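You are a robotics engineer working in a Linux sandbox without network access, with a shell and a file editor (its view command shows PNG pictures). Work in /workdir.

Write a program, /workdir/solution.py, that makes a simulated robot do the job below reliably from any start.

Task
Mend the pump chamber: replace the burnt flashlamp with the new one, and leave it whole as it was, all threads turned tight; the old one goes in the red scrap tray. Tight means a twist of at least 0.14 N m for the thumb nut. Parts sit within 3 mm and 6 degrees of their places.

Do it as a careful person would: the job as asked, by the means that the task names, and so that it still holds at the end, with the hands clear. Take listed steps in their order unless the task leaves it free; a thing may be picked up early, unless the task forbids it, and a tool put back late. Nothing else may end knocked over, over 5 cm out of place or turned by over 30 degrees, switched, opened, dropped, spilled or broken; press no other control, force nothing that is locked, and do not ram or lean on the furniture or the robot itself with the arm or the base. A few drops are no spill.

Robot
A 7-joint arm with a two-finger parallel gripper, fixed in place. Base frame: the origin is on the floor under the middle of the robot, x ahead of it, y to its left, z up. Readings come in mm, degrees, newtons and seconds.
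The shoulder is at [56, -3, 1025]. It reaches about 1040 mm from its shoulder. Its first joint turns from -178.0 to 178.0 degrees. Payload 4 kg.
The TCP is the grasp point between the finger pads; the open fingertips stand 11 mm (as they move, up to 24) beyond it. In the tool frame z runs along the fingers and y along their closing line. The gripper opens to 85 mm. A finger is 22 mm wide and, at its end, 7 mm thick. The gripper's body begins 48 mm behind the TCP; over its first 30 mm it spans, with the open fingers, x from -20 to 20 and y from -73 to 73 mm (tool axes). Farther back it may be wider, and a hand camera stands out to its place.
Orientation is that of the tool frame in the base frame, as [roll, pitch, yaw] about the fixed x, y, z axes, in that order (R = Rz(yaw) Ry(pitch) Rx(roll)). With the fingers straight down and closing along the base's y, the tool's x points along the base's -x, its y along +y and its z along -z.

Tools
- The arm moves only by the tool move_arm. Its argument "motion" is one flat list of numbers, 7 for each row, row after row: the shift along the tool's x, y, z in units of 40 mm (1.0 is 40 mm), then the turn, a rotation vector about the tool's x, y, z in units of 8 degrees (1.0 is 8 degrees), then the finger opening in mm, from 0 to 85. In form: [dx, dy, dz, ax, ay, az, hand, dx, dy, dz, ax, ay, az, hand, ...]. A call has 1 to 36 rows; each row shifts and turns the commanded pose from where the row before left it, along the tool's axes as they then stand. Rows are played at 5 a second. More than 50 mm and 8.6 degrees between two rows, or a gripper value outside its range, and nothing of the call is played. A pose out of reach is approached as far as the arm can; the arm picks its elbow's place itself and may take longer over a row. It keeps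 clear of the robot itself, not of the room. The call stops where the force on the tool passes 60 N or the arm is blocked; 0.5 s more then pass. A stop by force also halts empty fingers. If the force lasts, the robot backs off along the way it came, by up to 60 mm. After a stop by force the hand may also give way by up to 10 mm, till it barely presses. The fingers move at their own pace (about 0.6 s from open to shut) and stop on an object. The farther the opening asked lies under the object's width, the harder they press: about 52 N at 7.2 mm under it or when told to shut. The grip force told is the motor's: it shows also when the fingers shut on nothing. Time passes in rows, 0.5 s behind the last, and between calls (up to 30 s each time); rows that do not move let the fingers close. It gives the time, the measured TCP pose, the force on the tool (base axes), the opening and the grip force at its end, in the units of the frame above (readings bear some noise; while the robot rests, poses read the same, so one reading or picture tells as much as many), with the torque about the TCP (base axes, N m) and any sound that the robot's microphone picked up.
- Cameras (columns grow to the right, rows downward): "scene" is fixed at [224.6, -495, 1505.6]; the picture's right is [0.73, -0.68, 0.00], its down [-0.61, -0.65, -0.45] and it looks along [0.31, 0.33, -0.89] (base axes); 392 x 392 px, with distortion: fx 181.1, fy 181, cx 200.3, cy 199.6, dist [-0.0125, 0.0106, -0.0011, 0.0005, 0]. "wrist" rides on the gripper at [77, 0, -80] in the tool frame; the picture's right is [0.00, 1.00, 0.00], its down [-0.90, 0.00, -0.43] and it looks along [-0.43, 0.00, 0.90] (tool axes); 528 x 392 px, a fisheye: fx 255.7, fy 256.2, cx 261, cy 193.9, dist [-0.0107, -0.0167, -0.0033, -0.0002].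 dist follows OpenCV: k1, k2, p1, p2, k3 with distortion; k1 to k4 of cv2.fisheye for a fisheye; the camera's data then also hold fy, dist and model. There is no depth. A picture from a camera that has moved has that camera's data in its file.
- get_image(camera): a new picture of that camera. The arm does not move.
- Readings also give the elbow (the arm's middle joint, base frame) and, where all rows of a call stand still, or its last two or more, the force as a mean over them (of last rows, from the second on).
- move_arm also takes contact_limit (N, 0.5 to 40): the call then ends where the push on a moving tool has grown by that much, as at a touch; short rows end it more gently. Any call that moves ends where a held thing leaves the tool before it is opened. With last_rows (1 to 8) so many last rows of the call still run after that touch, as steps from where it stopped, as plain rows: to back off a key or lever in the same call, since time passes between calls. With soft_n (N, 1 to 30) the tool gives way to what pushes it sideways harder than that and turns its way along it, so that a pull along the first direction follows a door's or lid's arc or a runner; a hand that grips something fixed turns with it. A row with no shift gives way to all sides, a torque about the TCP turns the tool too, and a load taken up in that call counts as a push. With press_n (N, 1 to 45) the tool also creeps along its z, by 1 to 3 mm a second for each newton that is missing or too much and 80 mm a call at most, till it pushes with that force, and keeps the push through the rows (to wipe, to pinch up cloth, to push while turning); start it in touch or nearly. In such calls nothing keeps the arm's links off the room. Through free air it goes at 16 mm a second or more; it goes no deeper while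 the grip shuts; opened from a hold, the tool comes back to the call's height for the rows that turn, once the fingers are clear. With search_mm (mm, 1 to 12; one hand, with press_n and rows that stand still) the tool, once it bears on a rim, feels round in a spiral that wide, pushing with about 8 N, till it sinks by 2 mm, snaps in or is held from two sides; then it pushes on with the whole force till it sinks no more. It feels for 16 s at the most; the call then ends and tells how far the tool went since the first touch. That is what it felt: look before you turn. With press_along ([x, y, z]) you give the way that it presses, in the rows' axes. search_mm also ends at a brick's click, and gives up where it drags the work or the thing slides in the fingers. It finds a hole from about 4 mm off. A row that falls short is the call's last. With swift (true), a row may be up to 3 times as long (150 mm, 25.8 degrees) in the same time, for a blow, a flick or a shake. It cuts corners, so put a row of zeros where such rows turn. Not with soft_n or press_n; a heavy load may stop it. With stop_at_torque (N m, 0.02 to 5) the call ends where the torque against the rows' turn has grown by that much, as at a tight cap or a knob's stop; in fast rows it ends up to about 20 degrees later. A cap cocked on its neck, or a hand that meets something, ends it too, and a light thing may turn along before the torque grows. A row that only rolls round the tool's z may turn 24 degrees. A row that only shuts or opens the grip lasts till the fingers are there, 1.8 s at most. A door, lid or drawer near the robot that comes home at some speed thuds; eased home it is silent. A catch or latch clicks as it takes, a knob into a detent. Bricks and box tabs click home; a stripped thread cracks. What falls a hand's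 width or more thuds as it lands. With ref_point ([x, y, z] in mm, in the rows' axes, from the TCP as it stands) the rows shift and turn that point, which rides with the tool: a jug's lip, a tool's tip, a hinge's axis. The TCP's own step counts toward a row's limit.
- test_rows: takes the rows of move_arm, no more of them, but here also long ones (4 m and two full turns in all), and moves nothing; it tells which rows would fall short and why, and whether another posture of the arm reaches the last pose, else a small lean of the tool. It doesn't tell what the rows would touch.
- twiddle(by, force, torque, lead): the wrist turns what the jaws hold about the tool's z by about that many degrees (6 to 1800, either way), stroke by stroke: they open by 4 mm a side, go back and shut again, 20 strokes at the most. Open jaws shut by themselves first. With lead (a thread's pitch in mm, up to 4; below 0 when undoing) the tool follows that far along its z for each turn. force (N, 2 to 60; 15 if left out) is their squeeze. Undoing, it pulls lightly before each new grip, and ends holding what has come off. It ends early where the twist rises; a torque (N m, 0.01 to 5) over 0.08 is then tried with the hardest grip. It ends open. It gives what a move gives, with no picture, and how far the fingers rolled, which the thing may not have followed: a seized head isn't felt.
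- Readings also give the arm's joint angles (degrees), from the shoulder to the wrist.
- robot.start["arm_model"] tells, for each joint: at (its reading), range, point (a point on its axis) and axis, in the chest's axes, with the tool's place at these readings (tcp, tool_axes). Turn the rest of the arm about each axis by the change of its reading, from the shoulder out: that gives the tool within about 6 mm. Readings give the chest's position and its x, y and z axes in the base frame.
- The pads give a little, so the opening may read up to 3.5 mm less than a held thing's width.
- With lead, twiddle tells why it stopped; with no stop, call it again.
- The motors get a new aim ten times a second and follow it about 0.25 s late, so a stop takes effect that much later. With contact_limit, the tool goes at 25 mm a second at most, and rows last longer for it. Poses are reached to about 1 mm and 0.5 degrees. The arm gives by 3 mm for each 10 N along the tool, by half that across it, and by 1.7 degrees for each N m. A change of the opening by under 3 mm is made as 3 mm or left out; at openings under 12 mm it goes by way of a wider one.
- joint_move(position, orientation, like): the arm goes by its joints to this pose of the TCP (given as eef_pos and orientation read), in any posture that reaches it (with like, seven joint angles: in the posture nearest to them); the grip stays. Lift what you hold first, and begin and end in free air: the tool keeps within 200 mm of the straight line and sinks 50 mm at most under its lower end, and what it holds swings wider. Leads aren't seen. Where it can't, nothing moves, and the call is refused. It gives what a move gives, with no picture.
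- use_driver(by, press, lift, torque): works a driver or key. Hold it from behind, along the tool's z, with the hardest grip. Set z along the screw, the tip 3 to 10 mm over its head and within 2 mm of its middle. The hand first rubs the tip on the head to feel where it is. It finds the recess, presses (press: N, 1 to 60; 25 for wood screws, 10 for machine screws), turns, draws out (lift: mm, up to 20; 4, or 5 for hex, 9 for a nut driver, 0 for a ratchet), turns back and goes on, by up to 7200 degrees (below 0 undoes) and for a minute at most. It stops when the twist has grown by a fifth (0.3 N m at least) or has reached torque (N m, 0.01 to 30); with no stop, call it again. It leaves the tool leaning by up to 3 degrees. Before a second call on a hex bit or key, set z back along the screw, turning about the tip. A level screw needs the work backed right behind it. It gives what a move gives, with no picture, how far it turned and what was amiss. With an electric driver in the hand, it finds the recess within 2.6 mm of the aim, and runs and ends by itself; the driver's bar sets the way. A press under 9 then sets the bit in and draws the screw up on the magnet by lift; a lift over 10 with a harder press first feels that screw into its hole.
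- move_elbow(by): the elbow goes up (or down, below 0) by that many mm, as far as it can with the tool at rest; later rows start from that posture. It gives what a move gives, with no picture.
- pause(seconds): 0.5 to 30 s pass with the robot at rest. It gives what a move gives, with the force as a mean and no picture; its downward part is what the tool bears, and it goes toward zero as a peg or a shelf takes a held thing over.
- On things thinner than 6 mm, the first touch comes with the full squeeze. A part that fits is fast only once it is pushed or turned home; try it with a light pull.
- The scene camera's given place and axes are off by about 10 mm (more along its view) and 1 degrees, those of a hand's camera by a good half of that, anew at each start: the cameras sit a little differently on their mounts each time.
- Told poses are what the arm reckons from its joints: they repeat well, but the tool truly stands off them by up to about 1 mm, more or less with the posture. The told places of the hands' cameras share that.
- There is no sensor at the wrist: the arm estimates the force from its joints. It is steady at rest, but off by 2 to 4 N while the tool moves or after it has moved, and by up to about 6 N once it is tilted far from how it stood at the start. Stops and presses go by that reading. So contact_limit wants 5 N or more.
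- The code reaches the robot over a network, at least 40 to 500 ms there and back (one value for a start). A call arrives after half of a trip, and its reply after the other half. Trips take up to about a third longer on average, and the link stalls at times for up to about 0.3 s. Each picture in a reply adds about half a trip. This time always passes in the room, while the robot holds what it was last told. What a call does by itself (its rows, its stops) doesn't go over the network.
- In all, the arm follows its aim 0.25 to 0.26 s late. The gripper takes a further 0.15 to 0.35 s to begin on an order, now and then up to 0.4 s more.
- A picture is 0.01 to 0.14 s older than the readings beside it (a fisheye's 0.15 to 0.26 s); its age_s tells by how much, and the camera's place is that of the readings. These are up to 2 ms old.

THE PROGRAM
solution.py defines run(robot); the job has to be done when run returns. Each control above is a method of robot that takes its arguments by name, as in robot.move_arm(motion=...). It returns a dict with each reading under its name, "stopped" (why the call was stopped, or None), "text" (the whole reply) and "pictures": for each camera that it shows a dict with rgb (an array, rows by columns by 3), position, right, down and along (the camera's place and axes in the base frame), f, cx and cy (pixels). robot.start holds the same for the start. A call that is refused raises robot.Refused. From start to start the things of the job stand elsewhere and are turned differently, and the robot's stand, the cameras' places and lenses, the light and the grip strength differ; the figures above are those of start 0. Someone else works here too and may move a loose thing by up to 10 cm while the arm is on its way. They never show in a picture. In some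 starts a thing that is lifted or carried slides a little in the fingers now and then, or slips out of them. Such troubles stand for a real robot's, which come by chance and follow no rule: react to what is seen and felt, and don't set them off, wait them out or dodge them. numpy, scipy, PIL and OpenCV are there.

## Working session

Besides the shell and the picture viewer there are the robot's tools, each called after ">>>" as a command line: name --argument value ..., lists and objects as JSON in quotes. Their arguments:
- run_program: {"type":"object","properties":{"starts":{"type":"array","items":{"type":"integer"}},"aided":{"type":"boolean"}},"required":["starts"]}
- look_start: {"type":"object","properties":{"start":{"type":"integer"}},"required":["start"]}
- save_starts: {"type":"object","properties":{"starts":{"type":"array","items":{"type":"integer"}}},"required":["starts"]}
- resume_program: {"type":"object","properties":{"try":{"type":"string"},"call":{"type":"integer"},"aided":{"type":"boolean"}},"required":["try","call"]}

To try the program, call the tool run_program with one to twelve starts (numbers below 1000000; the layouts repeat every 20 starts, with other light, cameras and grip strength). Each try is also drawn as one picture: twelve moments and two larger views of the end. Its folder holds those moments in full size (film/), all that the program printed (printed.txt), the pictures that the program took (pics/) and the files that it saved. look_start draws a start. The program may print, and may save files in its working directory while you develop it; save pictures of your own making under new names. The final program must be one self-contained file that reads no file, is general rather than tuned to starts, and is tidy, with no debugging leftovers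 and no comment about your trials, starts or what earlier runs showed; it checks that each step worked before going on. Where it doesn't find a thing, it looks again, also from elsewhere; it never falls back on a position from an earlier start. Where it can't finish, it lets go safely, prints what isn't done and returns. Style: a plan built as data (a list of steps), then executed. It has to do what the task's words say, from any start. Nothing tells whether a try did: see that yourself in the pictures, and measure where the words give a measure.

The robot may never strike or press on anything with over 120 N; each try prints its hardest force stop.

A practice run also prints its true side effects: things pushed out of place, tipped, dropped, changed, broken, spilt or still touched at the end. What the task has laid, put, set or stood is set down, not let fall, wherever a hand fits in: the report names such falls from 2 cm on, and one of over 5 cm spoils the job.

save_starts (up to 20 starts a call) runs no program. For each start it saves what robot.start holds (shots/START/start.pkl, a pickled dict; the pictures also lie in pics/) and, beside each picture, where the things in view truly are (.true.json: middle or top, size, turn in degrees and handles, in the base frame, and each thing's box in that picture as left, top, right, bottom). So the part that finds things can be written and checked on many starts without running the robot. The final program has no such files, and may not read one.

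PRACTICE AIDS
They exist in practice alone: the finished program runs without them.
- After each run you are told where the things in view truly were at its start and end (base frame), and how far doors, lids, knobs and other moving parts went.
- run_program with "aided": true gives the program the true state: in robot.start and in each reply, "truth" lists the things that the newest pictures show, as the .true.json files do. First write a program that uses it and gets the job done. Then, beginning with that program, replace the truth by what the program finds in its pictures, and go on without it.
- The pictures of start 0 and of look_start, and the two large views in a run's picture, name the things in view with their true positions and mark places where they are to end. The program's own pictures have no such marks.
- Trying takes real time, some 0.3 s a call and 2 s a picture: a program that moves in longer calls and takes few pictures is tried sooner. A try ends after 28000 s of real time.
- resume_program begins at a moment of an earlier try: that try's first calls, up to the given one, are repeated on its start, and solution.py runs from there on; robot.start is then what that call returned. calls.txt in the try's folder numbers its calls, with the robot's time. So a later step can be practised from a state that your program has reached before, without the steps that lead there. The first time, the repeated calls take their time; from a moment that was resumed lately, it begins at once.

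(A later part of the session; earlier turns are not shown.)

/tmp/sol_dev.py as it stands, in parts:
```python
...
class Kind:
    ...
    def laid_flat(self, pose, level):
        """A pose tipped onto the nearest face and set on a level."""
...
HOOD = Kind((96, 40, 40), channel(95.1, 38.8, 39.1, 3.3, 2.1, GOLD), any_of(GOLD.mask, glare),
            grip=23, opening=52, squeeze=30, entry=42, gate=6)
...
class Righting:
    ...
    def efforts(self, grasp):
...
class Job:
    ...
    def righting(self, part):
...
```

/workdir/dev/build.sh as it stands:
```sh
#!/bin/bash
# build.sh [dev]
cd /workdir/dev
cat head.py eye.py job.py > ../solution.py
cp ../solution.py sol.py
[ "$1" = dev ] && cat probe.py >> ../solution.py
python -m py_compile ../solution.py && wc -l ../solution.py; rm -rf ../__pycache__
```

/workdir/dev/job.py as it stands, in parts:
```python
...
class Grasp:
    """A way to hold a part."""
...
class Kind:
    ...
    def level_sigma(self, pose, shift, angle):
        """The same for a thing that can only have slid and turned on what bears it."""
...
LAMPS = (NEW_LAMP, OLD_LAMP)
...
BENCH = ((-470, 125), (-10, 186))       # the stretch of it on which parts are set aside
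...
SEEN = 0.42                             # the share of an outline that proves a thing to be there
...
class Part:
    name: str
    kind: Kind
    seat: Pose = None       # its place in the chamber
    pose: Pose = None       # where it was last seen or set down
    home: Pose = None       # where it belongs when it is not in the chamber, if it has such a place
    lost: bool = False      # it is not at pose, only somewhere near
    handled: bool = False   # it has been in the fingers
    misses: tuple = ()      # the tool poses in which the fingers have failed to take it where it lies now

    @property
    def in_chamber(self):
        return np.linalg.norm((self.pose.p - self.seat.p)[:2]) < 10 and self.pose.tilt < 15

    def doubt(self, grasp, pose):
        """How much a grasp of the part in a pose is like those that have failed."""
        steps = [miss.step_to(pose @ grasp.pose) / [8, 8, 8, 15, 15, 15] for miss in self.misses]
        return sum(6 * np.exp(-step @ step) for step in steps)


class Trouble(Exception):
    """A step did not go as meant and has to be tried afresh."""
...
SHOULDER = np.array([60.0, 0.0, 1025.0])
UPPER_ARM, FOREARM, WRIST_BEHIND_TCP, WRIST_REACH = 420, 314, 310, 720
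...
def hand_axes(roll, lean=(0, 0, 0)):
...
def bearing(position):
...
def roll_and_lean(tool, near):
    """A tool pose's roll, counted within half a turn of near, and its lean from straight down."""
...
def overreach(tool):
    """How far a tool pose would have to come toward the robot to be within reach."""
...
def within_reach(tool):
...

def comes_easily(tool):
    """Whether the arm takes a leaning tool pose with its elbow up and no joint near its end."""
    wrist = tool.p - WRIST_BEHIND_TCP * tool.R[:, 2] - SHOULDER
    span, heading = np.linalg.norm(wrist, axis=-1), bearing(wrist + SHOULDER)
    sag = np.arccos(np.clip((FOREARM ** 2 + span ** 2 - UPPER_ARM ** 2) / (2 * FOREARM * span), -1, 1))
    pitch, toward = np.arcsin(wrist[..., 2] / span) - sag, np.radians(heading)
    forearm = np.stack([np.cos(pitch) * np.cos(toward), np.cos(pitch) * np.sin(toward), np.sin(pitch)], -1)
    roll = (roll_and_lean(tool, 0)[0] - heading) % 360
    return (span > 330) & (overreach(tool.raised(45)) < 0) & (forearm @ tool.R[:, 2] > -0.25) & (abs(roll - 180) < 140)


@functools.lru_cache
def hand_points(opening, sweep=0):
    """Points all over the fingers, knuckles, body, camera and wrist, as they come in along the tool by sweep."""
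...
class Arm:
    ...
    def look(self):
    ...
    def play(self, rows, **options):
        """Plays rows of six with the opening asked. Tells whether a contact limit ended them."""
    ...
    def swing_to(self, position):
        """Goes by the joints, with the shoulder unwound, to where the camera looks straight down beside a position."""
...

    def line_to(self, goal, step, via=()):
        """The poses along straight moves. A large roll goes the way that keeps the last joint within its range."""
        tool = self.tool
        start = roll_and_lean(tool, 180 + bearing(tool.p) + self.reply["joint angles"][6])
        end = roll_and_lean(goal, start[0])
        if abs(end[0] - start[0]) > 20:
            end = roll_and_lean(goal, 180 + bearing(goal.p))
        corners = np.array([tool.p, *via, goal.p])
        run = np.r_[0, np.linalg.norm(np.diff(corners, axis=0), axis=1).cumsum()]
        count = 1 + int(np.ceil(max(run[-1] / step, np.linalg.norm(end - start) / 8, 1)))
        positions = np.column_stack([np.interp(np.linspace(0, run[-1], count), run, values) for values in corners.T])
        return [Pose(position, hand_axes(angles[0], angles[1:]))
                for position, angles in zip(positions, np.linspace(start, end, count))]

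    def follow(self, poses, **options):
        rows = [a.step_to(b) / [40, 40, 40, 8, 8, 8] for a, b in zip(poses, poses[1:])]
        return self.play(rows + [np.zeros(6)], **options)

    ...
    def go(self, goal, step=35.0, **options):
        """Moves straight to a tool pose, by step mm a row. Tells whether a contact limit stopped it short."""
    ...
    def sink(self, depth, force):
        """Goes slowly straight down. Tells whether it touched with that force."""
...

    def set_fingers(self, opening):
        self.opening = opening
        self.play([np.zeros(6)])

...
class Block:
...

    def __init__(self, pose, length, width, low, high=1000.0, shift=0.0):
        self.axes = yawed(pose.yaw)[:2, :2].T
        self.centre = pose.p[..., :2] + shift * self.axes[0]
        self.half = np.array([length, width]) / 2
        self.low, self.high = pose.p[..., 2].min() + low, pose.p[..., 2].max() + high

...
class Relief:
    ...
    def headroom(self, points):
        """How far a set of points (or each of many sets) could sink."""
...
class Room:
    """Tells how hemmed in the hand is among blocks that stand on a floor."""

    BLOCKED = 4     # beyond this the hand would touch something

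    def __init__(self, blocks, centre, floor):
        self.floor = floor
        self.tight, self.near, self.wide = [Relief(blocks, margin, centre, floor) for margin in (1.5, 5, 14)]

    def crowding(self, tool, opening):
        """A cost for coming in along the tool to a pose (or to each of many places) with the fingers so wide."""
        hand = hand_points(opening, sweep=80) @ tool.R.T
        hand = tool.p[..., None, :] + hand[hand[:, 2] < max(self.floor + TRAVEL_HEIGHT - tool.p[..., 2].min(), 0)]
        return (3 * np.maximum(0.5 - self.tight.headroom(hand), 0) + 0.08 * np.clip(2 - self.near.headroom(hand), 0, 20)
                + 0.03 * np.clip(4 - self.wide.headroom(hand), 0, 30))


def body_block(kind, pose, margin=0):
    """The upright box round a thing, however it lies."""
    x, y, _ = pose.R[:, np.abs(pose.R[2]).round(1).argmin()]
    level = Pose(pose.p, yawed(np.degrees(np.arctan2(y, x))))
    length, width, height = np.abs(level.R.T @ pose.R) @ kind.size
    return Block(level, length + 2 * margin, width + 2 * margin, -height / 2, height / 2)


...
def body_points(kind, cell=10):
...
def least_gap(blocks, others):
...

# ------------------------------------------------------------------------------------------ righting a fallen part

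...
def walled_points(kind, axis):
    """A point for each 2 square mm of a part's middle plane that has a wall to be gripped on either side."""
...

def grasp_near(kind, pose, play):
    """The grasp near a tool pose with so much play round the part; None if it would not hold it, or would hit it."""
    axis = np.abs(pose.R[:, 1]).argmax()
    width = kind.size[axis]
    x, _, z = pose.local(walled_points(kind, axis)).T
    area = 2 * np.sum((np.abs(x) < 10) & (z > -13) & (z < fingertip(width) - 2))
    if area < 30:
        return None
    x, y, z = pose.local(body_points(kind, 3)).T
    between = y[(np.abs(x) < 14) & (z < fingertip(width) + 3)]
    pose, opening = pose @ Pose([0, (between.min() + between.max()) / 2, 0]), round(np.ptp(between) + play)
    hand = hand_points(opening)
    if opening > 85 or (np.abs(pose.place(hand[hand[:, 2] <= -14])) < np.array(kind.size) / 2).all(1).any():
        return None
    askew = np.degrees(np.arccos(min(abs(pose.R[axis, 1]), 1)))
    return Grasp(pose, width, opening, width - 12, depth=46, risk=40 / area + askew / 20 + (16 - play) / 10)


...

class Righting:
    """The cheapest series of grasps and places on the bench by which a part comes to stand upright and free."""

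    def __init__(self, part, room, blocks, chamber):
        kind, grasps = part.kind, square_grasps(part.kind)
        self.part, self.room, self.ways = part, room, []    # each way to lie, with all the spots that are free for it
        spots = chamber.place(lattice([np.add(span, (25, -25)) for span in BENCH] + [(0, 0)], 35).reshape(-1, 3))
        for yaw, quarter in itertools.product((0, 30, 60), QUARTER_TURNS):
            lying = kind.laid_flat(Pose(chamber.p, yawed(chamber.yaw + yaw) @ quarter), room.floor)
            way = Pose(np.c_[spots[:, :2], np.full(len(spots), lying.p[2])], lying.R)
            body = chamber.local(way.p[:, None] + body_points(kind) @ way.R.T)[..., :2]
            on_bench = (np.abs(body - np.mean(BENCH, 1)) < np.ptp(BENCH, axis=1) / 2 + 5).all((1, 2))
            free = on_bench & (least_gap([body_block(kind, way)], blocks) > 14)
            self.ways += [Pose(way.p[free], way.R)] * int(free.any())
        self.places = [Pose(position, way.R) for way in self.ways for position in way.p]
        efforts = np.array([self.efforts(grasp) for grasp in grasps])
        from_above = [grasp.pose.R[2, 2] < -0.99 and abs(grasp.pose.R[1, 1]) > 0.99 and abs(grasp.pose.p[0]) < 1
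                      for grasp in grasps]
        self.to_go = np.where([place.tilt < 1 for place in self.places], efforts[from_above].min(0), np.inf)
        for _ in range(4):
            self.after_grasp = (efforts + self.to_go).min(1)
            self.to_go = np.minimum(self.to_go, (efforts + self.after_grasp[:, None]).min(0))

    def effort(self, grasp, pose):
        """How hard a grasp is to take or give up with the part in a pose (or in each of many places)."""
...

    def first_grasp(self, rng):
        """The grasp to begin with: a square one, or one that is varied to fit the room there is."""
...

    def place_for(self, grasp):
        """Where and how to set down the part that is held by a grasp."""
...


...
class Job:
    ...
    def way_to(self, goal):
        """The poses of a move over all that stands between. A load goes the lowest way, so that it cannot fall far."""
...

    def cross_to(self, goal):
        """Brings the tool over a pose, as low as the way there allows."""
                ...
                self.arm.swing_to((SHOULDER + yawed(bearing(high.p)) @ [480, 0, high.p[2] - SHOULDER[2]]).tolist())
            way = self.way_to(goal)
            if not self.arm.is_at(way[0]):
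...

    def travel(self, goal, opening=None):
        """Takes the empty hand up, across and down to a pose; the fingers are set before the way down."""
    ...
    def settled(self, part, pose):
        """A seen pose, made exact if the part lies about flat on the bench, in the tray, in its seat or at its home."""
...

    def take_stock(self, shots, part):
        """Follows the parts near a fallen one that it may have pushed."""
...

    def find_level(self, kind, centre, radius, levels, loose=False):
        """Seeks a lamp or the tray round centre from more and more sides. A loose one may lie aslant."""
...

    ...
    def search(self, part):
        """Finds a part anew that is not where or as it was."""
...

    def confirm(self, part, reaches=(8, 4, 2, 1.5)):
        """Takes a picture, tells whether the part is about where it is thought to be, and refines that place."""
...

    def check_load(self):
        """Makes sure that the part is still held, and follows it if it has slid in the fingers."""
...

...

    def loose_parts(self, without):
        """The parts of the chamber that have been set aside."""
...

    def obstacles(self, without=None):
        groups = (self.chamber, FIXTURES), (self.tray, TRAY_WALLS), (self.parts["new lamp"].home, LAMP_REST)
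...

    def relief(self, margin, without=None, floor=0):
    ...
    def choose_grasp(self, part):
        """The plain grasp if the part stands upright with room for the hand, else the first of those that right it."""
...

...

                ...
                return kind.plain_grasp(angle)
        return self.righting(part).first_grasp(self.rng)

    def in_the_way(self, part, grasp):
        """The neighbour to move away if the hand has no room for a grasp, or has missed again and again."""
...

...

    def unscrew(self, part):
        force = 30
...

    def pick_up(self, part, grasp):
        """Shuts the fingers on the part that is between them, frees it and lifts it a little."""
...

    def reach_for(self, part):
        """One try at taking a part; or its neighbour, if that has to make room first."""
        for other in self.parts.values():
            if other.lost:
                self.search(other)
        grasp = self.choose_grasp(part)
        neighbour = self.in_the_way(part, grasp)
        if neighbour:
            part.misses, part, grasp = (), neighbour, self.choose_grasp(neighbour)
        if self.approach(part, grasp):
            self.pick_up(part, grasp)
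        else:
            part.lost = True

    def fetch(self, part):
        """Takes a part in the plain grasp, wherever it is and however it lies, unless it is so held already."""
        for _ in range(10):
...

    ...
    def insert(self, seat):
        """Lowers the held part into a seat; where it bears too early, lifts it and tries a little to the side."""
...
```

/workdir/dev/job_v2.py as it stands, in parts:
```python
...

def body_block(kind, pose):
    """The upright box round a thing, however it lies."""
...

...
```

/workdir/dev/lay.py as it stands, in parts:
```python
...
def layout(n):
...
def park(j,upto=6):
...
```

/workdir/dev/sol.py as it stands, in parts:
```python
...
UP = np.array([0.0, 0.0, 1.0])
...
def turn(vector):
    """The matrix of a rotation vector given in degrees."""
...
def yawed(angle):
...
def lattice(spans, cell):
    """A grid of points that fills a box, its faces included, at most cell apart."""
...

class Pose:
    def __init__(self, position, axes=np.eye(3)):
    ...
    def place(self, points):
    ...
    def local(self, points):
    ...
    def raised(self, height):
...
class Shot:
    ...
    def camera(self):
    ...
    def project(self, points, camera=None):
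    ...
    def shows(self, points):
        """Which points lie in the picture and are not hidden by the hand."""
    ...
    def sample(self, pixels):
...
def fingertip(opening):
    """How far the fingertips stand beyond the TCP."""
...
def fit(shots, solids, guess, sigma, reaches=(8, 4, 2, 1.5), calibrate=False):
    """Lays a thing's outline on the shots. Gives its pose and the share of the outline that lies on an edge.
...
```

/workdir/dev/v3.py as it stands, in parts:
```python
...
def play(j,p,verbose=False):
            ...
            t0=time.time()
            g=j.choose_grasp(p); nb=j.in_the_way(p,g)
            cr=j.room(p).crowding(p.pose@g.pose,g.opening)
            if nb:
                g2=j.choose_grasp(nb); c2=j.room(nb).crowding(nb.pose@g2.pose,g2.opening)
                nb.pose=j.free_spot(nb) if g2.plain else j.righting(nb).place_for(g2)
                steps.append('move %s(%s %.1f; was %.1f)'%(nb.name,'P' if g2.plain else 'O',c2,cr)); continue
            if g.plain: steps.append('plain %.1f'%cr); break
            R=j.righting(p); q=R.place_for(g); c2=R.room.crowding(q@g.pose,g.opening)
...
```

```bash
cd /workdir && cp dev/job.py dev/job_v3.py && python - <<'EOF'
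p='dev/job.py'; s=open(p).read()
def rep(a,b,n=1):
    global s
    assert s.count(a)==n,(a,s.count(a))
    s=s.replace(a,b)
def between(a,b,new):
    global s
    i=s.index(a); j=s.index(b,i); s=s[:i]+new+s[j:]

# Part
rep('''    def doubt(self, grasp, pose):''','''    @property
    def solids(self):
        return self.kind.fallen if self.kind.fallen and self.pose.tilt > 10 else self.kind.solids

    def doubt(self, grasp, pose):''')
rep('''# the tool poses in which the fingers have failed to take it where it lies now''','''# the tool poses in which the fingers have failed to take it since it was last held''')

# arm
between('def comes_easily(tool):','@functools.lru_cache\ndef hand_points','''def comes_easily(tool):
    """Whether the arm comes down to a leaning tool pose with its elbow up and no joint near its end."""
    tool = tool.raised(100)
    wrist = tool.p - WRIST_BEHIND_TCP * tool.R[:, 2] - SHOULDER
    span, heading = np.linalg.norm(wrist, axis=-1), bearing(wrist + SHOULDER)
    sag = np.arccos(np.clip((FOREARM ** 2 + span ** 2 - UPPER_ARM ** 2) / (2 * FOREARM * span), -1, 1))
    pitch, toward = np.arcsin(wrist[..., 2] / span) - sag, np.radians(heading)
    forearm = np.stack([np.cos(pitch) * np.cos(toward), np.cos(pitch) * np.sin(toward), np.sin(pitch)], -1)
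    roll = (roll_and_lean(tool, 0)[0] - heading) % 360
    return (span > 350) & (overreach(tool) < 0) & (forearm @ tool.R[:, 2] > -0.35) & (abs(roll - 180) < 140)


''')
between('    def line_to(self','    def follow(self','''    def line_to(self, goal, step, via=()):
        """The poses along straight moves. A large roll is made upright, and the way that the last joint allows."""
        tool = self.tool
        start = roll_and_lean(tool, 180 + bearing(tool.p) + self.reply["joint angles"][6])
        places, turns = [tool.p, *via, goal.p], [start, roll_and_lean(goal, start[0])]
        if abs(turns[1][0] - start[0]) > 20:
            end = roll_and_lean(goal, 180 + bearing(goal.p))
            turns = [start, start * [1, 0, 0, 0], end * [1, 0, 0, 0], end]
        count = 1 + int(np.ceil(max(run_along(places)[-1] / step, run_along(turns)[-1] / 8, 1)))
        return [Pose(position, hand_axes(angles[0], angles[1:]))
                for position, angles in zip(spread_along(places, count), spread_along(turns, count))]

''')
rep('''    def set_fingers(self, opening):''','''    def drag(self, shift, force):
        """Goes slowly along a level shift while it bears down with a force."""
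        count = int(np.ceil(np.linalg.norm(shift) / 4))
        row = np.r_[self.tool.R.T @ shift / count / 40, 0, 0, 0]
        self.play([np.zeros(6)] * 3 + [row] * count + [np.zeros(6)], press_n=force)

    def set_fingers(self, opening):''')
rep('''    BLOCKED = 4     # beyond this the hand would touch something
''','''    CRAMPED, BLOCKED = 1.5, 4       # beyond these the hand would come close to something, or touch it
''')
rep('''def body_block(kind, pose, margin=0):''','''def body_block(kind, pose):''')
rep('''length + 2 * margin, width + 2 * margin,''','''length, width,''')

# grasps
between('def grasp_near(','class Righting:','''def gives_hold(kind, tool, axis):
    """How many square mm of a part's walls the pads have in a tool pose; none if the hand itself would hit it."""
    size = np.array(kind.size)
    hand = hand_points(size[axis] + 16)
    if (np.abs(tool.place(hand[hand[:, 2] <= -14])) < size / 2).all(1).any():
        return 0
    x, _, z = tool.local(walled_points(kind, axis)).T
    return 2 * np.sum((np.abs(x) < 10) & (z > -13) & (z < fingertip(size[axis]) - 2))


@functools.lru_cache
def square_grasps(kind):
    """The ways to hold a part squarely across two of its faces, with the fingertips at its middle."""
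    size, grasps = np.array(kind.size), []
    holds = (0, size[0] / 2 - 20, 20 - size[0] / 2) if size[0] > 60 else (0,)
    for axis, side, angle, hold in itertools.product(np.flatnonzero(size < 60), (1, -1), range(0, 360, 15), holds):
        across, width = side * np.eye(3)[axis], size[axis]
        toward = turn(angle * across) @ np.roll(across, 1)
        middle = np.array([hold, 0, kind.waist]) * (across == 0)
        tool = Pose(middle - fingertip(width) * toward, np.column_stack([np.cross(across, toward), across, toward]))
        area = gives_hold(kind, tool, axis)
        if area >= 30:
            grasps.append(Grasp(tool, width, width + 16, width - 12, depth=46, risk=40 / area))
    return grasps


''')
between('    def first_grasp(self','    def place_for(self','''    def first_grasp(self):
        """The grasp to begin with; the fingers open less wide if room is short."""
        part = self.part
        cost, grasp = min(((self.effort(grasp, part.pose) + part.doubt(grasp, part.pose) + after, grasp)
                           for wide, after in zip(square_grasps(part.kind), self.after_grasp)
                           for grasp in (wide, replace(wide, opening=wide.width + 8, risk=wide.risk + 0.8))),
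                          key=lambda option: option[0])
        if np.isinf(cost):
            raise Trouble(f"the {part.name} lies where the hand cannot take it")
        return grasp

''')
rep('first_grasp(self.rng)','first_grasp()')

# cross_to
between('    def cross_to(self','            way = self.way_to(goal)','''    def unwind(self):
        """Lifts the hand high and takes it to a plain posture, for when a joint has come near its end."""
        roll, *_ = roll_and_lean(self.arm.tool, 0)
        high = within_reach(Pose([*self.arm.tool.p[:2], self.bench + 280], hand_axes(roll)))
        self.arm.follow(self.arm.line_to(high, 20))
        if self.arm.tool.p[2] > self.bench + 200:
            self.arm.swing_to((SHOULDER + yawed(bearing(high.p)) @ [480, 0, high.p[2] - SHOULDER[2]]).tolist())

    def cross_to(self, goal):
        """Brings the tool over a pose, as low as the way there allows."""
        for tries in range(4):
            if tries == 2 or self.arm.twisted and not self.held:
                self.unwind()
''')

# stock
between('    def take_stock(self','    def find_level(self','''    def gone_from(self, shot, part):
        """How much of a part's top a shot should show, yet shows in another colour."""
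        points = part.pose.place(0.8 * body_points(part.kind, 5))
        top = points[points[:, 2] > part.pose.p[2]]
        rays = top[:, None] + np.linspace(0.02, 0.6, 40)[:, None] * (shot.camera.p - top)[:, None]
        in_view = shot.shows(top) & (self.relief(0, part).headroom(rays) > 0)
        return np.mean(in_view & (part.kind.colour(shot.sample(shot.project(top)[None]))[0] < 0.3))

    def take_stock(self, shots, part):
        """Follows the parts that were set aside near one, as they may have been pushed or moved since."""
        for other in self.parts.values():
            near = np.linalg.norm(other.pose.p - part.pose.p) < 120 + other.kind.size[0] / 2
            if near and not (other is part or other.kind in LAMPS or other.in_chamber):
                pose, share = fit(shots, other.solids, other.pose, other.kind.level_sigma(other.pose, 5, 5))
                if share > SEEN:
                    other.pose = self.settled(other, pose)
                elif share < 0.3 and np.mean([self.gone_from(shot, other) for shot in shots]) > 0.17:
                    other.lost = True

''')
between('    def confirm(self','    def check_load(self','''    def confirm(self, part, reaches=(8, 4, 2, 1.5), neighbours=False):
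        """Takes a picture, tells whether the part is about where it is thought to be, and refines that place.

        Less of it has to show if it was doubted before and then found again.
        """
        shots = [self.arm.look()]
        pose, share = fit(shots, part.solids, part.pose, part.kind.level_sigma(part.pose, 4, 3), reaches)
        there = share > SEEN - 0.06 * len(part.misses[:3]) and np.linalg.norm(pose.p - part.pose.p) < 10
        if there:
            part.pose = pose
        if neighbours:
            self.take_stock(shots, part)
        return there and not any(other.lost for other in self.parts.values())

''')
between('    def loose_parts(self','    def obstacles(self','')

# picking up
between('    def in_the_way(self','    def unscrew(self','''    def best_slide(self, part):
        """The tool pose on top of a part and the shift that takes it farthest from all else, if that gains room."""
        kind, room, body = part.kind, self.room(part), body_block(part.kind, part.pose)
        lengths = np.arange(0, 125, 5)[:, None]
        shifts = lengths[..., None] * [yawed(self.chamber.yaw + angle)[:, 0] for angle in range(0, 360, 15)]
        places = Pose(part.pose.p + shifts, part.pose.R)
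        gap = least_gap([body_block(kind, places)], self.obstacles(part))
        outward = (self.chamber.local(places.p)[..., :2] - np.max(BENCH, 1) + 25).max(-1)
        passable = (gap > min(gap[0, 0], 2) - 1.5) & (outward < max(outward[0, 0], 0) + 1)
        best, most = None, 4
        for roll in range(45, 360, 45):
            tool = Pose(places.p + [0, 0, body.high - part.pose.p[2] + fingertip(0)], hand_axes(self.chamber.yaw + roll))
            crowding = np.maximum.accumulate(np.where(passable & comes_easily(tool), room.crowding(tool, 0), np.inf))
            gain = np.minimum(gap, 32) - gap[0, 0] - lengths / 12 - crowding
            gain[crowding > Room.BLOCKED] = 0
            if gain.max() > most:
                best, most = (Pose(tool.p[0, 0], tool.R), shifts.reshape(-1, 3)[gain.argmax()]), gain.max()
        return best

    def slide_free(self, part):
        """Slides a part along the bench under the shut fingertips. Tells whether there was more room to be had."""
        slide = body_block(part.kind, part.pose).low < self.bench + 3 and self.best_slide(part)
        if not slide:
            return False
        tool, shift = slide
        self.travel(tool.raised(25), 0)
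        part.lost = True
        if self.arm.sink(self.arm.tool.p[2] - fingertip(0) - self.bench - 4, 6):
            self.arm.drag(shift, 8)
        self.arm.go(Pose([*self.arm.tool.p[:2], tool.p[2] + 25], tool.R), step=10)
        return True

    def approach(self, part, grasp):
        """Brings the open fingers round a part, looking at it on the way. Tells whether it is between them."""
        def backed_off(distance):
            return part.pose @ grasp.pose @ Pose([0, 0, -distance])

        self.travel(within_reach(backed_off(grasp.depth + 35)), grasp.opening)
        if not self.confirm(part, neighbours=not part.misses):
            return False
        if not self.arm.go(backed_off(grasp.depth), step=5, contact_limit=9) and self.confirm(part):
            self.arm.go(backed_off(0), step=5, contact_limit=9)
            if self.confirm(part, (5, 2, 1.5)) and np.linalg.norm(self.arm.tool.p - backed_off(0).p) < 3:
                return True
        self.arm.go(self.arm.tool @ Pose([0, 0, -grasp.depth]), step=10)
        return False

''')
between('    def reach_for(self','    def fetch(self','''    def reach_for(self, part):
        """One try at taking a part, or else at getting it to where the hand has room round it."""
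        for other in self.parts.values():
            if other.lost:
                self.search(other)
        grasp = self.choose_grasp(part)
        aim = part.pose @ grasp.pose
        cramped = self.room(part).crowding(aim, grasp.opening) > Room.CRAMPED or part.pose.tilt < 4 and not grasp.plain
        if cramped and self.slide_free(part):
            return
        if self.approach(part, grasp):
            self.pick_up(part, grasp)
        else:
            part.lost, part.misses = True, (*part.misses, aim)

''')
open(p,'w').write(s)
p='dev/eye.py'; s=open(p).read()
rep('''class Pose:''','''def run_along(corners):
    """How far along a line each of its corners lies."""
    return np.r_[0, np.linalg.norm(np.diff(corners, axis=0), axis=1).cumsum()]


def spread_along(corners, count):
    """So many points, evenly spaced along a line with corners."""
    run = run_along(corners)
    return np.column_stack([np.interp(np.linspace(0, run[-1], count), run, values) for values in np.transpose(corners)])


class Pose:''')
open(p,'w').write(s)
p='dev/v3.py'; s=open(p).read()
between('            g=j.choose_grasp(p); nb','            if g.plain:','''            g=j.choose_grasp(p)
            cr=j.room(p).crowding(p.pose@g.pose,g.opening)
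            if cr>Room.CRAMPED or p.pose.tilt<4 and not g.plain:
                sl=j.best_slide(p)
                if sl:
                    p.pose=Pose(p.pose.p+sl[1],p.pose.R); steps.append('slide(c%.1f) %s'%(cr,np.round(sl[1]@j.chamber.R)[:2])); continue
''')
open(p,'w').write(s)
EOF
dev/build.sh; awk 'length>120{print FILENAME": "FNR}' dev/sol.py; cd dev; time python v3.py; (timeout 500 python v5.py 1 24 > /tmp/a1.txt 2>&1 &  timeout 500 python v5.py 2 24 > /tmp/a2.txt 2>&1; wait); cat /tmp/a1.txt /tmp/a2.txt
```

```text
1636 ../solution.py
dev/sol.py: 1299
77 [c75.9 r0.3 o34 lean0 ->0.0] 11s [c0.0 r0.2 o34 lean30 ->0.0] 10s plain 0.0
77 [c75.9 r0.3 o34 lean0 ->0.0] 11s [c0.0 r0.2 o34 lean30 ->0.0] 11s plain 0.0
77 [c92.7 r0.3 o48 lean15 ->0.0] 10s [c0.0 r0.2 o48 lean30 ->0.0] 8s plain 0.0
79 [ 64.  55. -36.] slide(c38.0) [25. 25.] plain 0.8
9 left nut [0, 90, 0] [-214.   40.] gap 15 [c0.3 r0.8 o38 lean15 ->0.0] [c0.0 r0.8 o38 lean30 ->0.0] plain 0.0
5 cover [180, 0, 0] [-7. 87.] gap 8 slide(c22.1) [25. 25.] [c0.0 r0.1 o73 lean15 ->0.0] [c0.0 r0.1 o64 lean0 ->0.0] [c0.0 r0.1 o73 lean75 ->0.0] plain 0.0
9 hood [90, 0, 0] [24. 86.] gap 12 [c0.9 r1.2 o48 lean15 ->0.0] [c0.1 r0.1 o56 lean90 ->18.9] plain 0.9
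17 left clip [180, 0, 0] [ 72. 104.] gap 8 slide(c73.8) [ 21. -21.] [c0.9 r0.2 o48 lean45 ->0.0] [c0.0 r0.4 o34 lean60 ->0.0] [c0.4 r0.2 o34 lean30 ->0.0] plain 0.0
10 right clip [0, 90, 0] [-169.   58.] gap 6 [c0.7 r0.3 o48 lean0 ->0.0] [c0.1 r0.2 o48 lean30 ->12.0] plain 0.2
6 right clip [0, 0, 0] [-70. 107.] gap 8 slide(c75.3) [-28. -28.] [c0.0 r0.2 o48 lean15 ->0.0] plain 0.1
11 left nut [0, 0, 0] [-73.  49.] gap 1 [c10.6 r0.8 o38 lean60 ->0.0] plain 0.0
12 cover [180, 0, 0] [-63. 128.] gap 5 [c0.0 r0.1 o73 lean15 ->0.0] [c0.0 r0.1 o64 lean0 ->0.0] [c0.0 r0.1 o73 lean75 ->0.0] plain 0.0
12 hood [0, 90, 0] [-3. 80.] gap 18 [c0.3 r0.1 o56 lean60 ->0.0] plain 0.0
14 left clip [0, 90, 0] [90. 52.] gap 1 slide(c77.1) [ 8. 29.] [c1.0 r0.2 o48 lean45 ->0.1] [c0.0 r0.2 o48 lean30 ->0.0] plain 0.0
17 right clip [90, 0, 0] [-62.  60.] gap 4 slide(c32.4) [-30.  18.] [c0.0 r0.3 o34 lean0 ->0.0] [c0.0 r0.2 o34 lean30 ->0.0] plain 0.0
3 right clip [0, 0, 0] [-110.   52.] gap 4 slide(c1.8) [-15.  26.] plain 0.5
16 left nut [0, 90, 0] [-82.  78.] gap 30 [c0.0 r1.0 o37 lean15 ->0.0] [c0.1 r0.7 o38 lean60 ->0.0] plain 0.0
3 cover [90, 0, 0] [ 15. 132.] gap 50 [c0.0 r0.7 o64 lean15 ->0.0] [c0.0 r0.1 o73 lean75 ->0.0] plain 0.0
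15 hood [0, 0, 0] [-49.  82.] gap 1 plain 0.9
1 left clip [0, 0, 0] [105. 109.] gap 2 slide(c94.3) [ -8. -29.] [c0.6 r0.2 o34 lean15 ->0.0] plain 0.0
19 right clip [0, 0, 0] [-106.  112.] gap 7 slide(c1.6) [  8. -29.] [c0.2 r0.2 o48 lean15 ->0.0] plain 0.0
8 right clip [0, 0, 0] [-83.  60.] gap 8 slide(c0.7) [-13.  22.] plain 0.4
11 left nut [180, 0, 0] [-196.   85.] gap 9 [c0.7 r1.1 o38 lean15 ->0.0] [c0.1 r1.2 o38 lean30 ->0.1] [c0.1 r0.7 o38 lean60 ->0.0] plain 0.0
9 cover [90, 0, 0] [28. 87.] gap 14 [c0.8 r0.7 o64 lean15 ->0.0] [c0.0 r0.1 o73 lean75 ->0.0] plain 0.0
14 hood [90, 0, 0] [42. 77.] gap 20 [c0.4 r1.2 o48 lean0 ->0.1] [c0.0 r0.1 o56 lean60 ->0.0] plain 0.0
12 left clip [0, 90, 0] [92. 75.] gap 21 slide(c28.2) [7. 7.] [c28.2 r0.3 o48 lean15 ->0.0] [c0.0 r0.2 o48 lean30 ->0.0] plain 0.0
16 left nut [90, 0, 0] [-193.   66.] gap 3 [c1.2 r1.0 o38 lean15 ->0.0] [c0.1 r0.7 o38 lean60 ->0.0] plain 0.0
11 cover [180, 0, 0] [-29. 128.] gap 13 [c0.0 r0.1 o73 lean15 ->0.0] [c0.0 r0.1 o64 lean0 ->0.0] [c0.0 r0.1 o73 lean75 ->0.0] plain 0.0
11 hood [0, 90, 0] [ 9. 63.] gap 2 [c0.0 r0.1 o56 lean0 ->0.0] [c0.1 r0.1 o56 lean90 ->18.9] plain 0.9
9 left clip [180, 0, 0] [ 76. -69.] gap 2 [c98.0 r1.7 o26 lean30 ->0.0] [c0.0 r0.6 o44 lean15 ->0.0] [c0.0 r0.2 o34 lean60 ->0.3] plain 0.0
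16 right clip [0, 0, 0] [-85.  71.] gap 19 slide(c2.5) [-11.  11.] [c0.2 r0.2 o34 lean15 ->0.0] plain 0.0
5 right clip [0, 0, 0] [-110.   84.] gap 6 plain 1.3
12 left nut [0, 90, 0] [-88.  74.] gap 25 [c0.7 r1.0 o38 lean15 ->0.0] [c0.1 r0.7 o38 lean60 ->0.0] plain 0.0
11 cover [90, 0, 0] [-23. 171.] gap 30 [c0.0 r0.7 o64 lean15 ->0.0] [c0.0 r0.1 o73 lean75 ->0.0] plain 0.0
10 hood [180, 0, 0] [-170.  169.] gap 2 [c0.0 r0.1 o56 lean30 ->0.0] [c0.0 r0.1 o56 lean75 ->0.1] plain 0.4
17 left clip [0, 90, 0] [100.  73.] gap 24 slide(c2.8) [-3. 10.] [c0.9 r0.3 o48 lean15 ->0.0] [c0.0 r0.2 o48 lean30 ->0.0] plain 0.0
11 right clip [180, 0, 0] [-107.   60.] gap 12 [c0.4 r0.2 o48 lean15 ->0.0] [c0.0 r0.4 o34 lean60 ->0.1] [c0.0 r0.2 o34 lean60 ->0.0] plain 0.0
16 right clip [180, 0, 0] [-136.   86.] gap 28 [c0.5 r0.9 o34 lean30 ->0.0] [c0.0 r0.2 o34 lean30 ->0.0] plain 0.0
19 left nut [90, 0, 0] [-78. 154.] gap 77 [c0.6 r0.8 o38 lean30 ->0.0] plain 0.0
14 cover [180, 0, 0] [  3. 112.] gap 17 [c0.0 r0.1 o73 lean15 ->0.0] [c0.0 r0.1 o64 lean0 ->0.0] [c0.0 r0.1 o73 lean75 ->0.0] plain 0.0
2 hood [0, 0, 0] [-405.  116.] gap 26 plain 0.0
2 left clip [0, 0, 0] [-140.  105.] gap 11 slide(c2.5) [ -8. -13.] plain 0.5
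4 right clip [0, 90, 0] [-110.  112.] gap 1 slide(c121.0) [-45.   0.] [c0.0 r0.3 o48 lean0 ->0.0] [c0.0 r0.2 o48 lean30 ->0.0] plain 0.1
10 right clip [0, 0, 0] [-122.  -63.] gap 13 slide(c57.9) [-90.   0.] plain 0.9
13 left nut [180, 0, 0] [-67.  71.] gap 22 [c0.8 r1.2 o38 lean30 ->0.1] [c0.1 r1.2 o38 lean30 ->0.1] [c0.1 r0.7 o38 lean60 ->0.0] plain 0.0
14 cover [90, 0, 0] [-16.  68.] gap 4 slide(c8.2) [ 8. 29.] [c0.4 r0.7 o64 lean15 ->0.0] [c0.0 r0.1 o73 lean75 ->0.0] plain 0.0
16 hood [180, 0, 0] [-14.  73.] gap 6 [c0.9 r0.1 o56 lean15 ->0.0] [c0.0 r0.1 o56 lean30 ->0.0] plain 0.0
real	1m7.976s
user	1m7.664s
sys	0m0.379s
```

```bash
cd /workdir/dev; cat > v9.py <<'EOF'
from v3 import *
j=layout(9); park(j,4); p=j.parts['hood']
for yaw in (10,50,100):
  p.pose=HOOD.laid_flat(Pose(j.chamber.place([24,86,0]),yawed(yaw)@turn([90,0,0])),j.bench)
  t0=time.time(); R=j.righting(p); print('t',time.time()-t0,len(R.places),'to_go',np.sort(R.to_go)[[0,5,50]])
  for it in range(3):
    g=R.first_grasp(); q=R.place_for(g); i=R.places.index(q)
    print(it,'here',R.effort(g,p.pose).round(1),'there',R.effort(g,q).round(1),R.efforts(g)[i].round(1),'to_go',R.to_go[i].round(1),np.round(j.chamber.local(q.p)),round(q.tilt),'crowd',R.room.crowding(q@g.pose,g.opening).round(1))
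    p.pose=q
    if q.tilt<1: break
EOF
python v9.py
```

```text
t 5.222586154937744 680 to_go [19.9875641  37.0925641  42.88901099]
0 here 1.6 there 2.2 2.2 to_go 42.1 [-411.  161.   -2.] 90 crowd 0.0
1 here 2.2 there 20.0 20.0 to_go 20.0 [ -2.  73. -30.] 0 crowd 18.9
t 5.20278263092041 680 to_go [19.9875641  37.0925641  42.88901099]
0 here 2.3 there 2.5 2.5 to_go 42.7 [-411.  161.   -2.] 90 crowd 0.1
1 here 2.1 there 20.6 20.6 to_go 20.0 [ -2.  73. -30.] 0 crowd 19.0
t 3.7140817642211914 680 to_go [19.9875641  37.0925641  42.88901099]
0 here 3.2 there 3.0 3.0 to_go 42.1 [-411.  161.   -2.] 90 crowd 0.0
1 here 2.2 there 20.0 20.0 to_go 20.0 [ -2.  73. -30.] 0 crowd 18.9
```

```bash
cd /workdir && python - <<'EOF'
p='dev/job.py'; s=open(p).read()
def rep(a,b,n=1):
    global s
    assert s.count(a)==n,(a,s.count(a))
    s=s.replace(a,b)
def between(a,b,new):
    global s
    i=s.index(a); j=s.index(b,i); s=s[:i]+new+s[j:]
between('def comes_easily(tool):','@functools.lru_cache\ndef hand_points','''def comes_easily(tool):
    """Whether the arm comes down to a leaning tool pose with its elbow up and no joint near its end."""
    wrist = tool.raised(100).p - WRIST_BEHIND_TCP * tool.R[:, 2] - SHOULDER
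    span, heading = np.minimum(np.linalg.norm(wrist, axis=-1), WRIST_REACH), bearing(wrist + SHOULDER)
    sag = np.arccos(np.clip((FOREARM ** 2 + span ** 2 - UPPER_ARM ** 2) / (2 * FOREARM * span), -1, 1))
    pitch, toward = np.arcsin(wrist[..., 2] / span) - sag, np.radians(heading)
    forearm = np.stack([np.cos(pitch) * np.cos(toward), np.cos(pitch) * np.sin(toward), np.sin(pitch)], -1)
    roll = (roll_and_lean(tool, 0)[0] - heading) % 360
    return (span > 350) & (overreach(tool.raised(45)) < 0) & (forearm @ tool.R[:, 2] > -0.35) & (abs(roll - 180) < 140)


''')
rep('''        spots = chamber.place(lattice([np.add(span, (25, -25)) for span in BENCH] + [(0, 0)], 35).reshape(-1, 3))
''','''        spots = lattice([np.add(span, (25, -25)) for span in BENCH] + [(0, 0)], 17)[::2].reshape(-1, 3)
        spots = chamber.place(spots)
''')
between('    def drag(self','    def set_fingers(self','''    def drag(self, shifts, force):
        """Goes through small level shifts while it bears down with a force."""
        rows = [np.r_[self.tool.R.T @ shift / 40, 0, 0, 0] for shift in shifts]
        self.play([np.zeros(6)] * 3 + rows + [np.zeros(6)], press_n=force)

''')
between('    def best_slide(self','    def slide_free(self','')
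rep('''        slide = body_block(part.kind, part.pose).low < self.bench + 3 and self.best_slide(part)
        if not slide:
            return False
        tool, shift = slide
''','''        lying = body_block(part.kind, part.pose).low < self.bench + 3
        slide = lying and best_slide(part, self.room(part), self.obstacles(part), self.chamber)
        if not slide:
            return False
        tool, shifts = slide
''')
rep('self.arm.drag(shift, 8)','self.arm.drag(shifts, 8)')
rep('''class Righting:''','''def best_slide(part, room, blocks, chamber, cell=4, cells=30):
    """The tool pose on top of a part and the shifts that slide it well away from all else, if that gains room."""
    shifts = lattice([(-cell * cells, cell * cells)] * 2 + [(0, 0)], cell)[:, :, 0] @ chamber.R.T
    places, start = Pose(part.pose.p + shifts, part.pose.R), (cells, cells)
    gap = least_gap([body_block(part.kind, places)], blocks)
    outward = (chamber.local(places.p)[..., :2] - np.max(BENCH, 1) + 25).max(-1)
    passable = (gap > min(gap[start], 2) - 1) & (outward < max(outward[start], 0) + 1)
    height = body_block(part.kind, part.pose).high - part.pose.p[2] + fingertip(0)
    best, most = None, 4
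    for roll in (90, 180, 270, 0):
        tool = Pose(places.p + height * UP, hand_axes(chamber.yaw + roll))
        crowding = np.where(passable & comes_easily(tool), room.crowding(tool, 0), np.inf)
        toll = np.where(crowding < Room.BLOCKED, 0.3 + crowding / 10 + 0.3 * (gap < 3), np.inf)
        cost = np.where(shifts.any(-1), np.inf, toll)
        for _ in range(cells):
            cost = np.minimum(cost, ndimage.minimum_filter(cost, 3) + toll)
        gain = np.minimum(gap, 36) - gap[start] - cost - np.linalg.norm(shifts, axis=-1) / 50
        if gain.max() > most:
            way = [np.unravel_index(gain.argmax(), gain.shape)]
            while way[0] != start:
                around = itertools.product(*[(i, max(i - 1, 0), min(i + 1, 2 * cells)) for i in way[0]])
                way.insert(0, min(around, key=cost.__getitem__))
            best, most = (Pose(tool.p[start], tool.R), np.diff([shifts[at] for at in way], axis=0)), gain.max()
    return best


class Righting:''')
rep('# ------------------------------------------------------------------------------------------ righting a fallen part','# ------------------------------------------------------------------------------------ freeing and righting a part')
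open(p,'w').write(s)
p='dev/v3.py'; s=open(p).read()
rep('sl=j.best_slide(p)','sl=best_slide(p,j.room(p),j.obstacles(p),j.chamber); sl=sl and (sl[0],sl[1].sum(0))')
open(p,'w').write(s)
EOF
dev/build.sh; awk 'length>120{print FILENAME": "FNR}' dev/sol.py; cd dev; time python v3.py; (timeout 480 python v5.py 1 24 > /tmp/a1.txt 2>&1 &  timeout 480 python v5.py 2 24 > /tmp/a2.txt 2>&1; wait); cat /tmp/a1.txt /tmp/a2.txt
```

```text
1643 ../solution.py
77 slide(c75.9) [100.  24.] [c0.6 r1.0 o26 lean15 ->0.0] 15s [c0.0 r0.2 o34 lean30 ->0.0] 15s plain 0.0
77 slide(c75.9) [100.  24.] [c0.8 r0.6 o44 lean15 ->0.0] 13s [c0.0 r0.2 o34 lean60 ->0.0] 11s plain 0.0
77 slide(c92.7) [-92.  28.] [c28.2 r0.3 o48 lean15 ->0.0] 13s [c0.0 r0.2 o48 lean30 ->0.0] 12s plain 0.0
79 [ 64.  55. -36.] slide(c38.0) [24. 28.] plain 1.0
Still running in the background as job /tmp/bash_jobs.1000/e5434f6f9e11 (pid 7656).
real	1m50.622s
user	1m49.898s
sys	0m0.889s
```

```bash
cd /workdir; cat /tmp/a1.txt | tail -40; echo ------; cat /tmp/a2.txt | tail -40; wc -l dev/*.py solution.py
```

```text
9 left nut [0, 90, 0] [-214.   40.] gap 15 [c0.3 r0.8 o38 lean15 ->0.0] [c0.0 r0.8 o38 lean30 ->0.0] plain 0.0
5 cover [180, 0, 0] [-7. 87.] gap 8 slide(c22.1) [24. 28.] [c0.0 r0.1 o73 lean15 ->0.0] [c0.0 r0.1 o64 lean0 ->0.0] [c0.0 r0.1 o73 lean75 ->0.0] plain 0.0
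9 hood [90, 0, 0] [24. 86.] gap 12 [c0.9 r0.4 o56 lean15 ->0.0] [c0.0 r0.1 o56 lean75 ->0.5] plain 0.4
17 left clip [180, 0, 0] [ 72. 104.] gap 8 slide(c73.8) [ 20. -24.] [c10.1 r1.7 o26 lean30 ->0.0] [c0.0 r0.4 o34 lean60 ->0.0] [c0.3 r0.2 o34 lean30 ->0.0] plain 0.0
10 right clip [0, 90, 0] [-169.   58.] gap 6 [c0.7 r0.3 o48 lean0 ->0.0] [c0.1 r0.2 o48 lean30 ->0.7] plain 0.1
6 right clip [0, 0, 0] [-70. 107.] gap 8 slide(c75.3) [-28. -24.] [c0.2 r0.2 o48 lean15 ->0.0] plain 0.0
11 left nut [0, 0, 0] [-73.  49.] gap 1 [c10.6 r0.8 o38 lean60 ->0.0] plain 0.0
12 cover [180, 0, 0] [-63. 128.] gap 5 [c0.0 r0.1 o73 lean15 ->0.0] [c0.0 r0.1 o64 lean0 ->0.0] [c0.0 r0.1 o73 lean75 ->0.0] plain 0.0
12 hood [0, 90, 0] [-3. 80.] gap 18 [c0.3 r0.1 o56 lean60 ->0.0] plain 0.0
14 left clip [0, 90, 0] [90. 52.] gap 1 slide(c77.1) [ 4. 28.] [c1.5 r0.2 o48 lean45 ->0.1] [c0.0 r0.2 o48 lean30 ->0.0] plain 0.0
17 right clip [90, 0, 0] [-62.  60.] gap 4 slide(c32.4) [-32.  20.] [c0.0 r0.3 o34 lean0 ->0.0] [c0.0 r0.2 o34 lean30 ->0.0] plain 0.0
3 right clip [0, 0, 0] [-110.   52.] gap 4 slide(c1.8) [-44.  48.] plain 0.2
------
16 left nut [90, 0, 0] [-193.   66.] gap 3 [c1.2 r1.0 o38 lean15 ->0.0] [c0.1 r0.7 o38 lean60 ->0.0] plain 0.0
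11 cover [180, 0, 0] [-29. 128.] gap 13 [c0.0 r0.1 o73 lean15 ->0.0] [c0.0 r0.1 o64 lean0 ->0.0] [c0.0 r0.1 o73 lean75 ->0.0] plain 0.0
11 hood [0, 90, 0] [ 9. 63.] gap 2 [c0.2 r0.1 o56 lean60 ->0.0] plain 0.0
9 left clip [180, 0, 0] [ 76. -69.] gap 2 [c98.0 r1.7 o26 lean30 ->0.0] [c0.0 r0.5 o44 lean0 ->0.0] [c0.0 r0.2 o34 lean30 ->0.1] plain 0.2
16 right clip [0, 0, 0] [-85.  71.] gap 19 slide(c2.5) [-4. 12.] plain 2.5
5 right clip [0, 0, 0] [-110.   84.] gap 6 plain 1.3
12 left nut [0, 90, 0] [-88.  74.] gap 25 [c0.7 r1.0 o38 lean15 ->0.0] [c0.1 r0.7 o38 lean60 ->0.0] plain 0.0
11 cover [90, 0, 0] [-23. 171.] gap 30 [c0.0 r0.7 o64 lean15 ->0.0] [c0.0 r0.1 o73 lean75 ->0.0] plain 0.0
10 hood [180, 0, 0] [-170.  169.] gap 2 [c0.0 r0.1 o56 lean30 ->0.0] [c0.0 r0.1 o56 lean75 ->0.0] plain 0.0
17 left clip [0, 90, 0] [100.  73.] gap 24 slide(c2.8) [0. 8.] [c0.1 r0.3 o48 lean15 ->0.0] [c0.0 r0.2 o48 lean30 ->0.0] plain 0.0
11 right clip [180, 0, 0] [-107.   60.] gap 12 [c0.4 r0.2 o48 lean15 ->0.0] [c0.0 r0.4 o34 lean60 ->0.3] [c0.0 r0.2 o34 lean60 ->0.1] plain 0.0
16 right clip [180, 0, 0] [-136.   86.] gap 28 [c0.5 r0.9 o34 lean30 ->0.0] [c0.0 r0.2 o34 lean30 ->0.0] plain 0.0
   199 dev/a1.py
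    62 dev/base.py
    26 dev/cases.py
    49 dev/data.py
    41 dev/drop.py
    18 dev/e1.py
    14 dev/e2.py
    35 dev/e3.py
    28 dev/e4.py
    39 dev/e5.py
    27 dev/e6.py
    20 dev/e7.py
    95 dev/e8.py
   426 dev/eye.py
   318 dev/eye_v1.py
   412 dev/eye_v2.py
    12 dev/head.py
  1205 dev/job.py
   722 dev/job_v1.py
  1030 dev/job_v2.py
  1167 dev/job_v3.py
    30 dev/lay.py
    17 dev/mont.py
    57 dev/probe.py
  1643 dev/sol.py
    18 dev/t1.py
    23 dev/t2.py
    43 dev/t3.py
    30 dev/t4.py
    20 dev/t5.py
    26 dev/t6.py
    22 dev/t7.py
    26 dev/t8.py
    10 dev/u1.py
    97 dev/u2.py
    68 dev/u3.py
    89 dev/u4.py
    14 dev/u5.py
    11 dev/u6.py
    23 dev/v1.py
    23 dev/v2.py
    28 dev/v3.py
    13 dev/v4.py
    12 dev/v5.py
    12 dev/v6.py
    12 dev/v7.py
    30 dev/v8.py
    10 dev/v9.py
   325 dev/vis.py
    14 dev/w1.py
    17 dev/w2.py
  1643 solution.py
 10351 total
```

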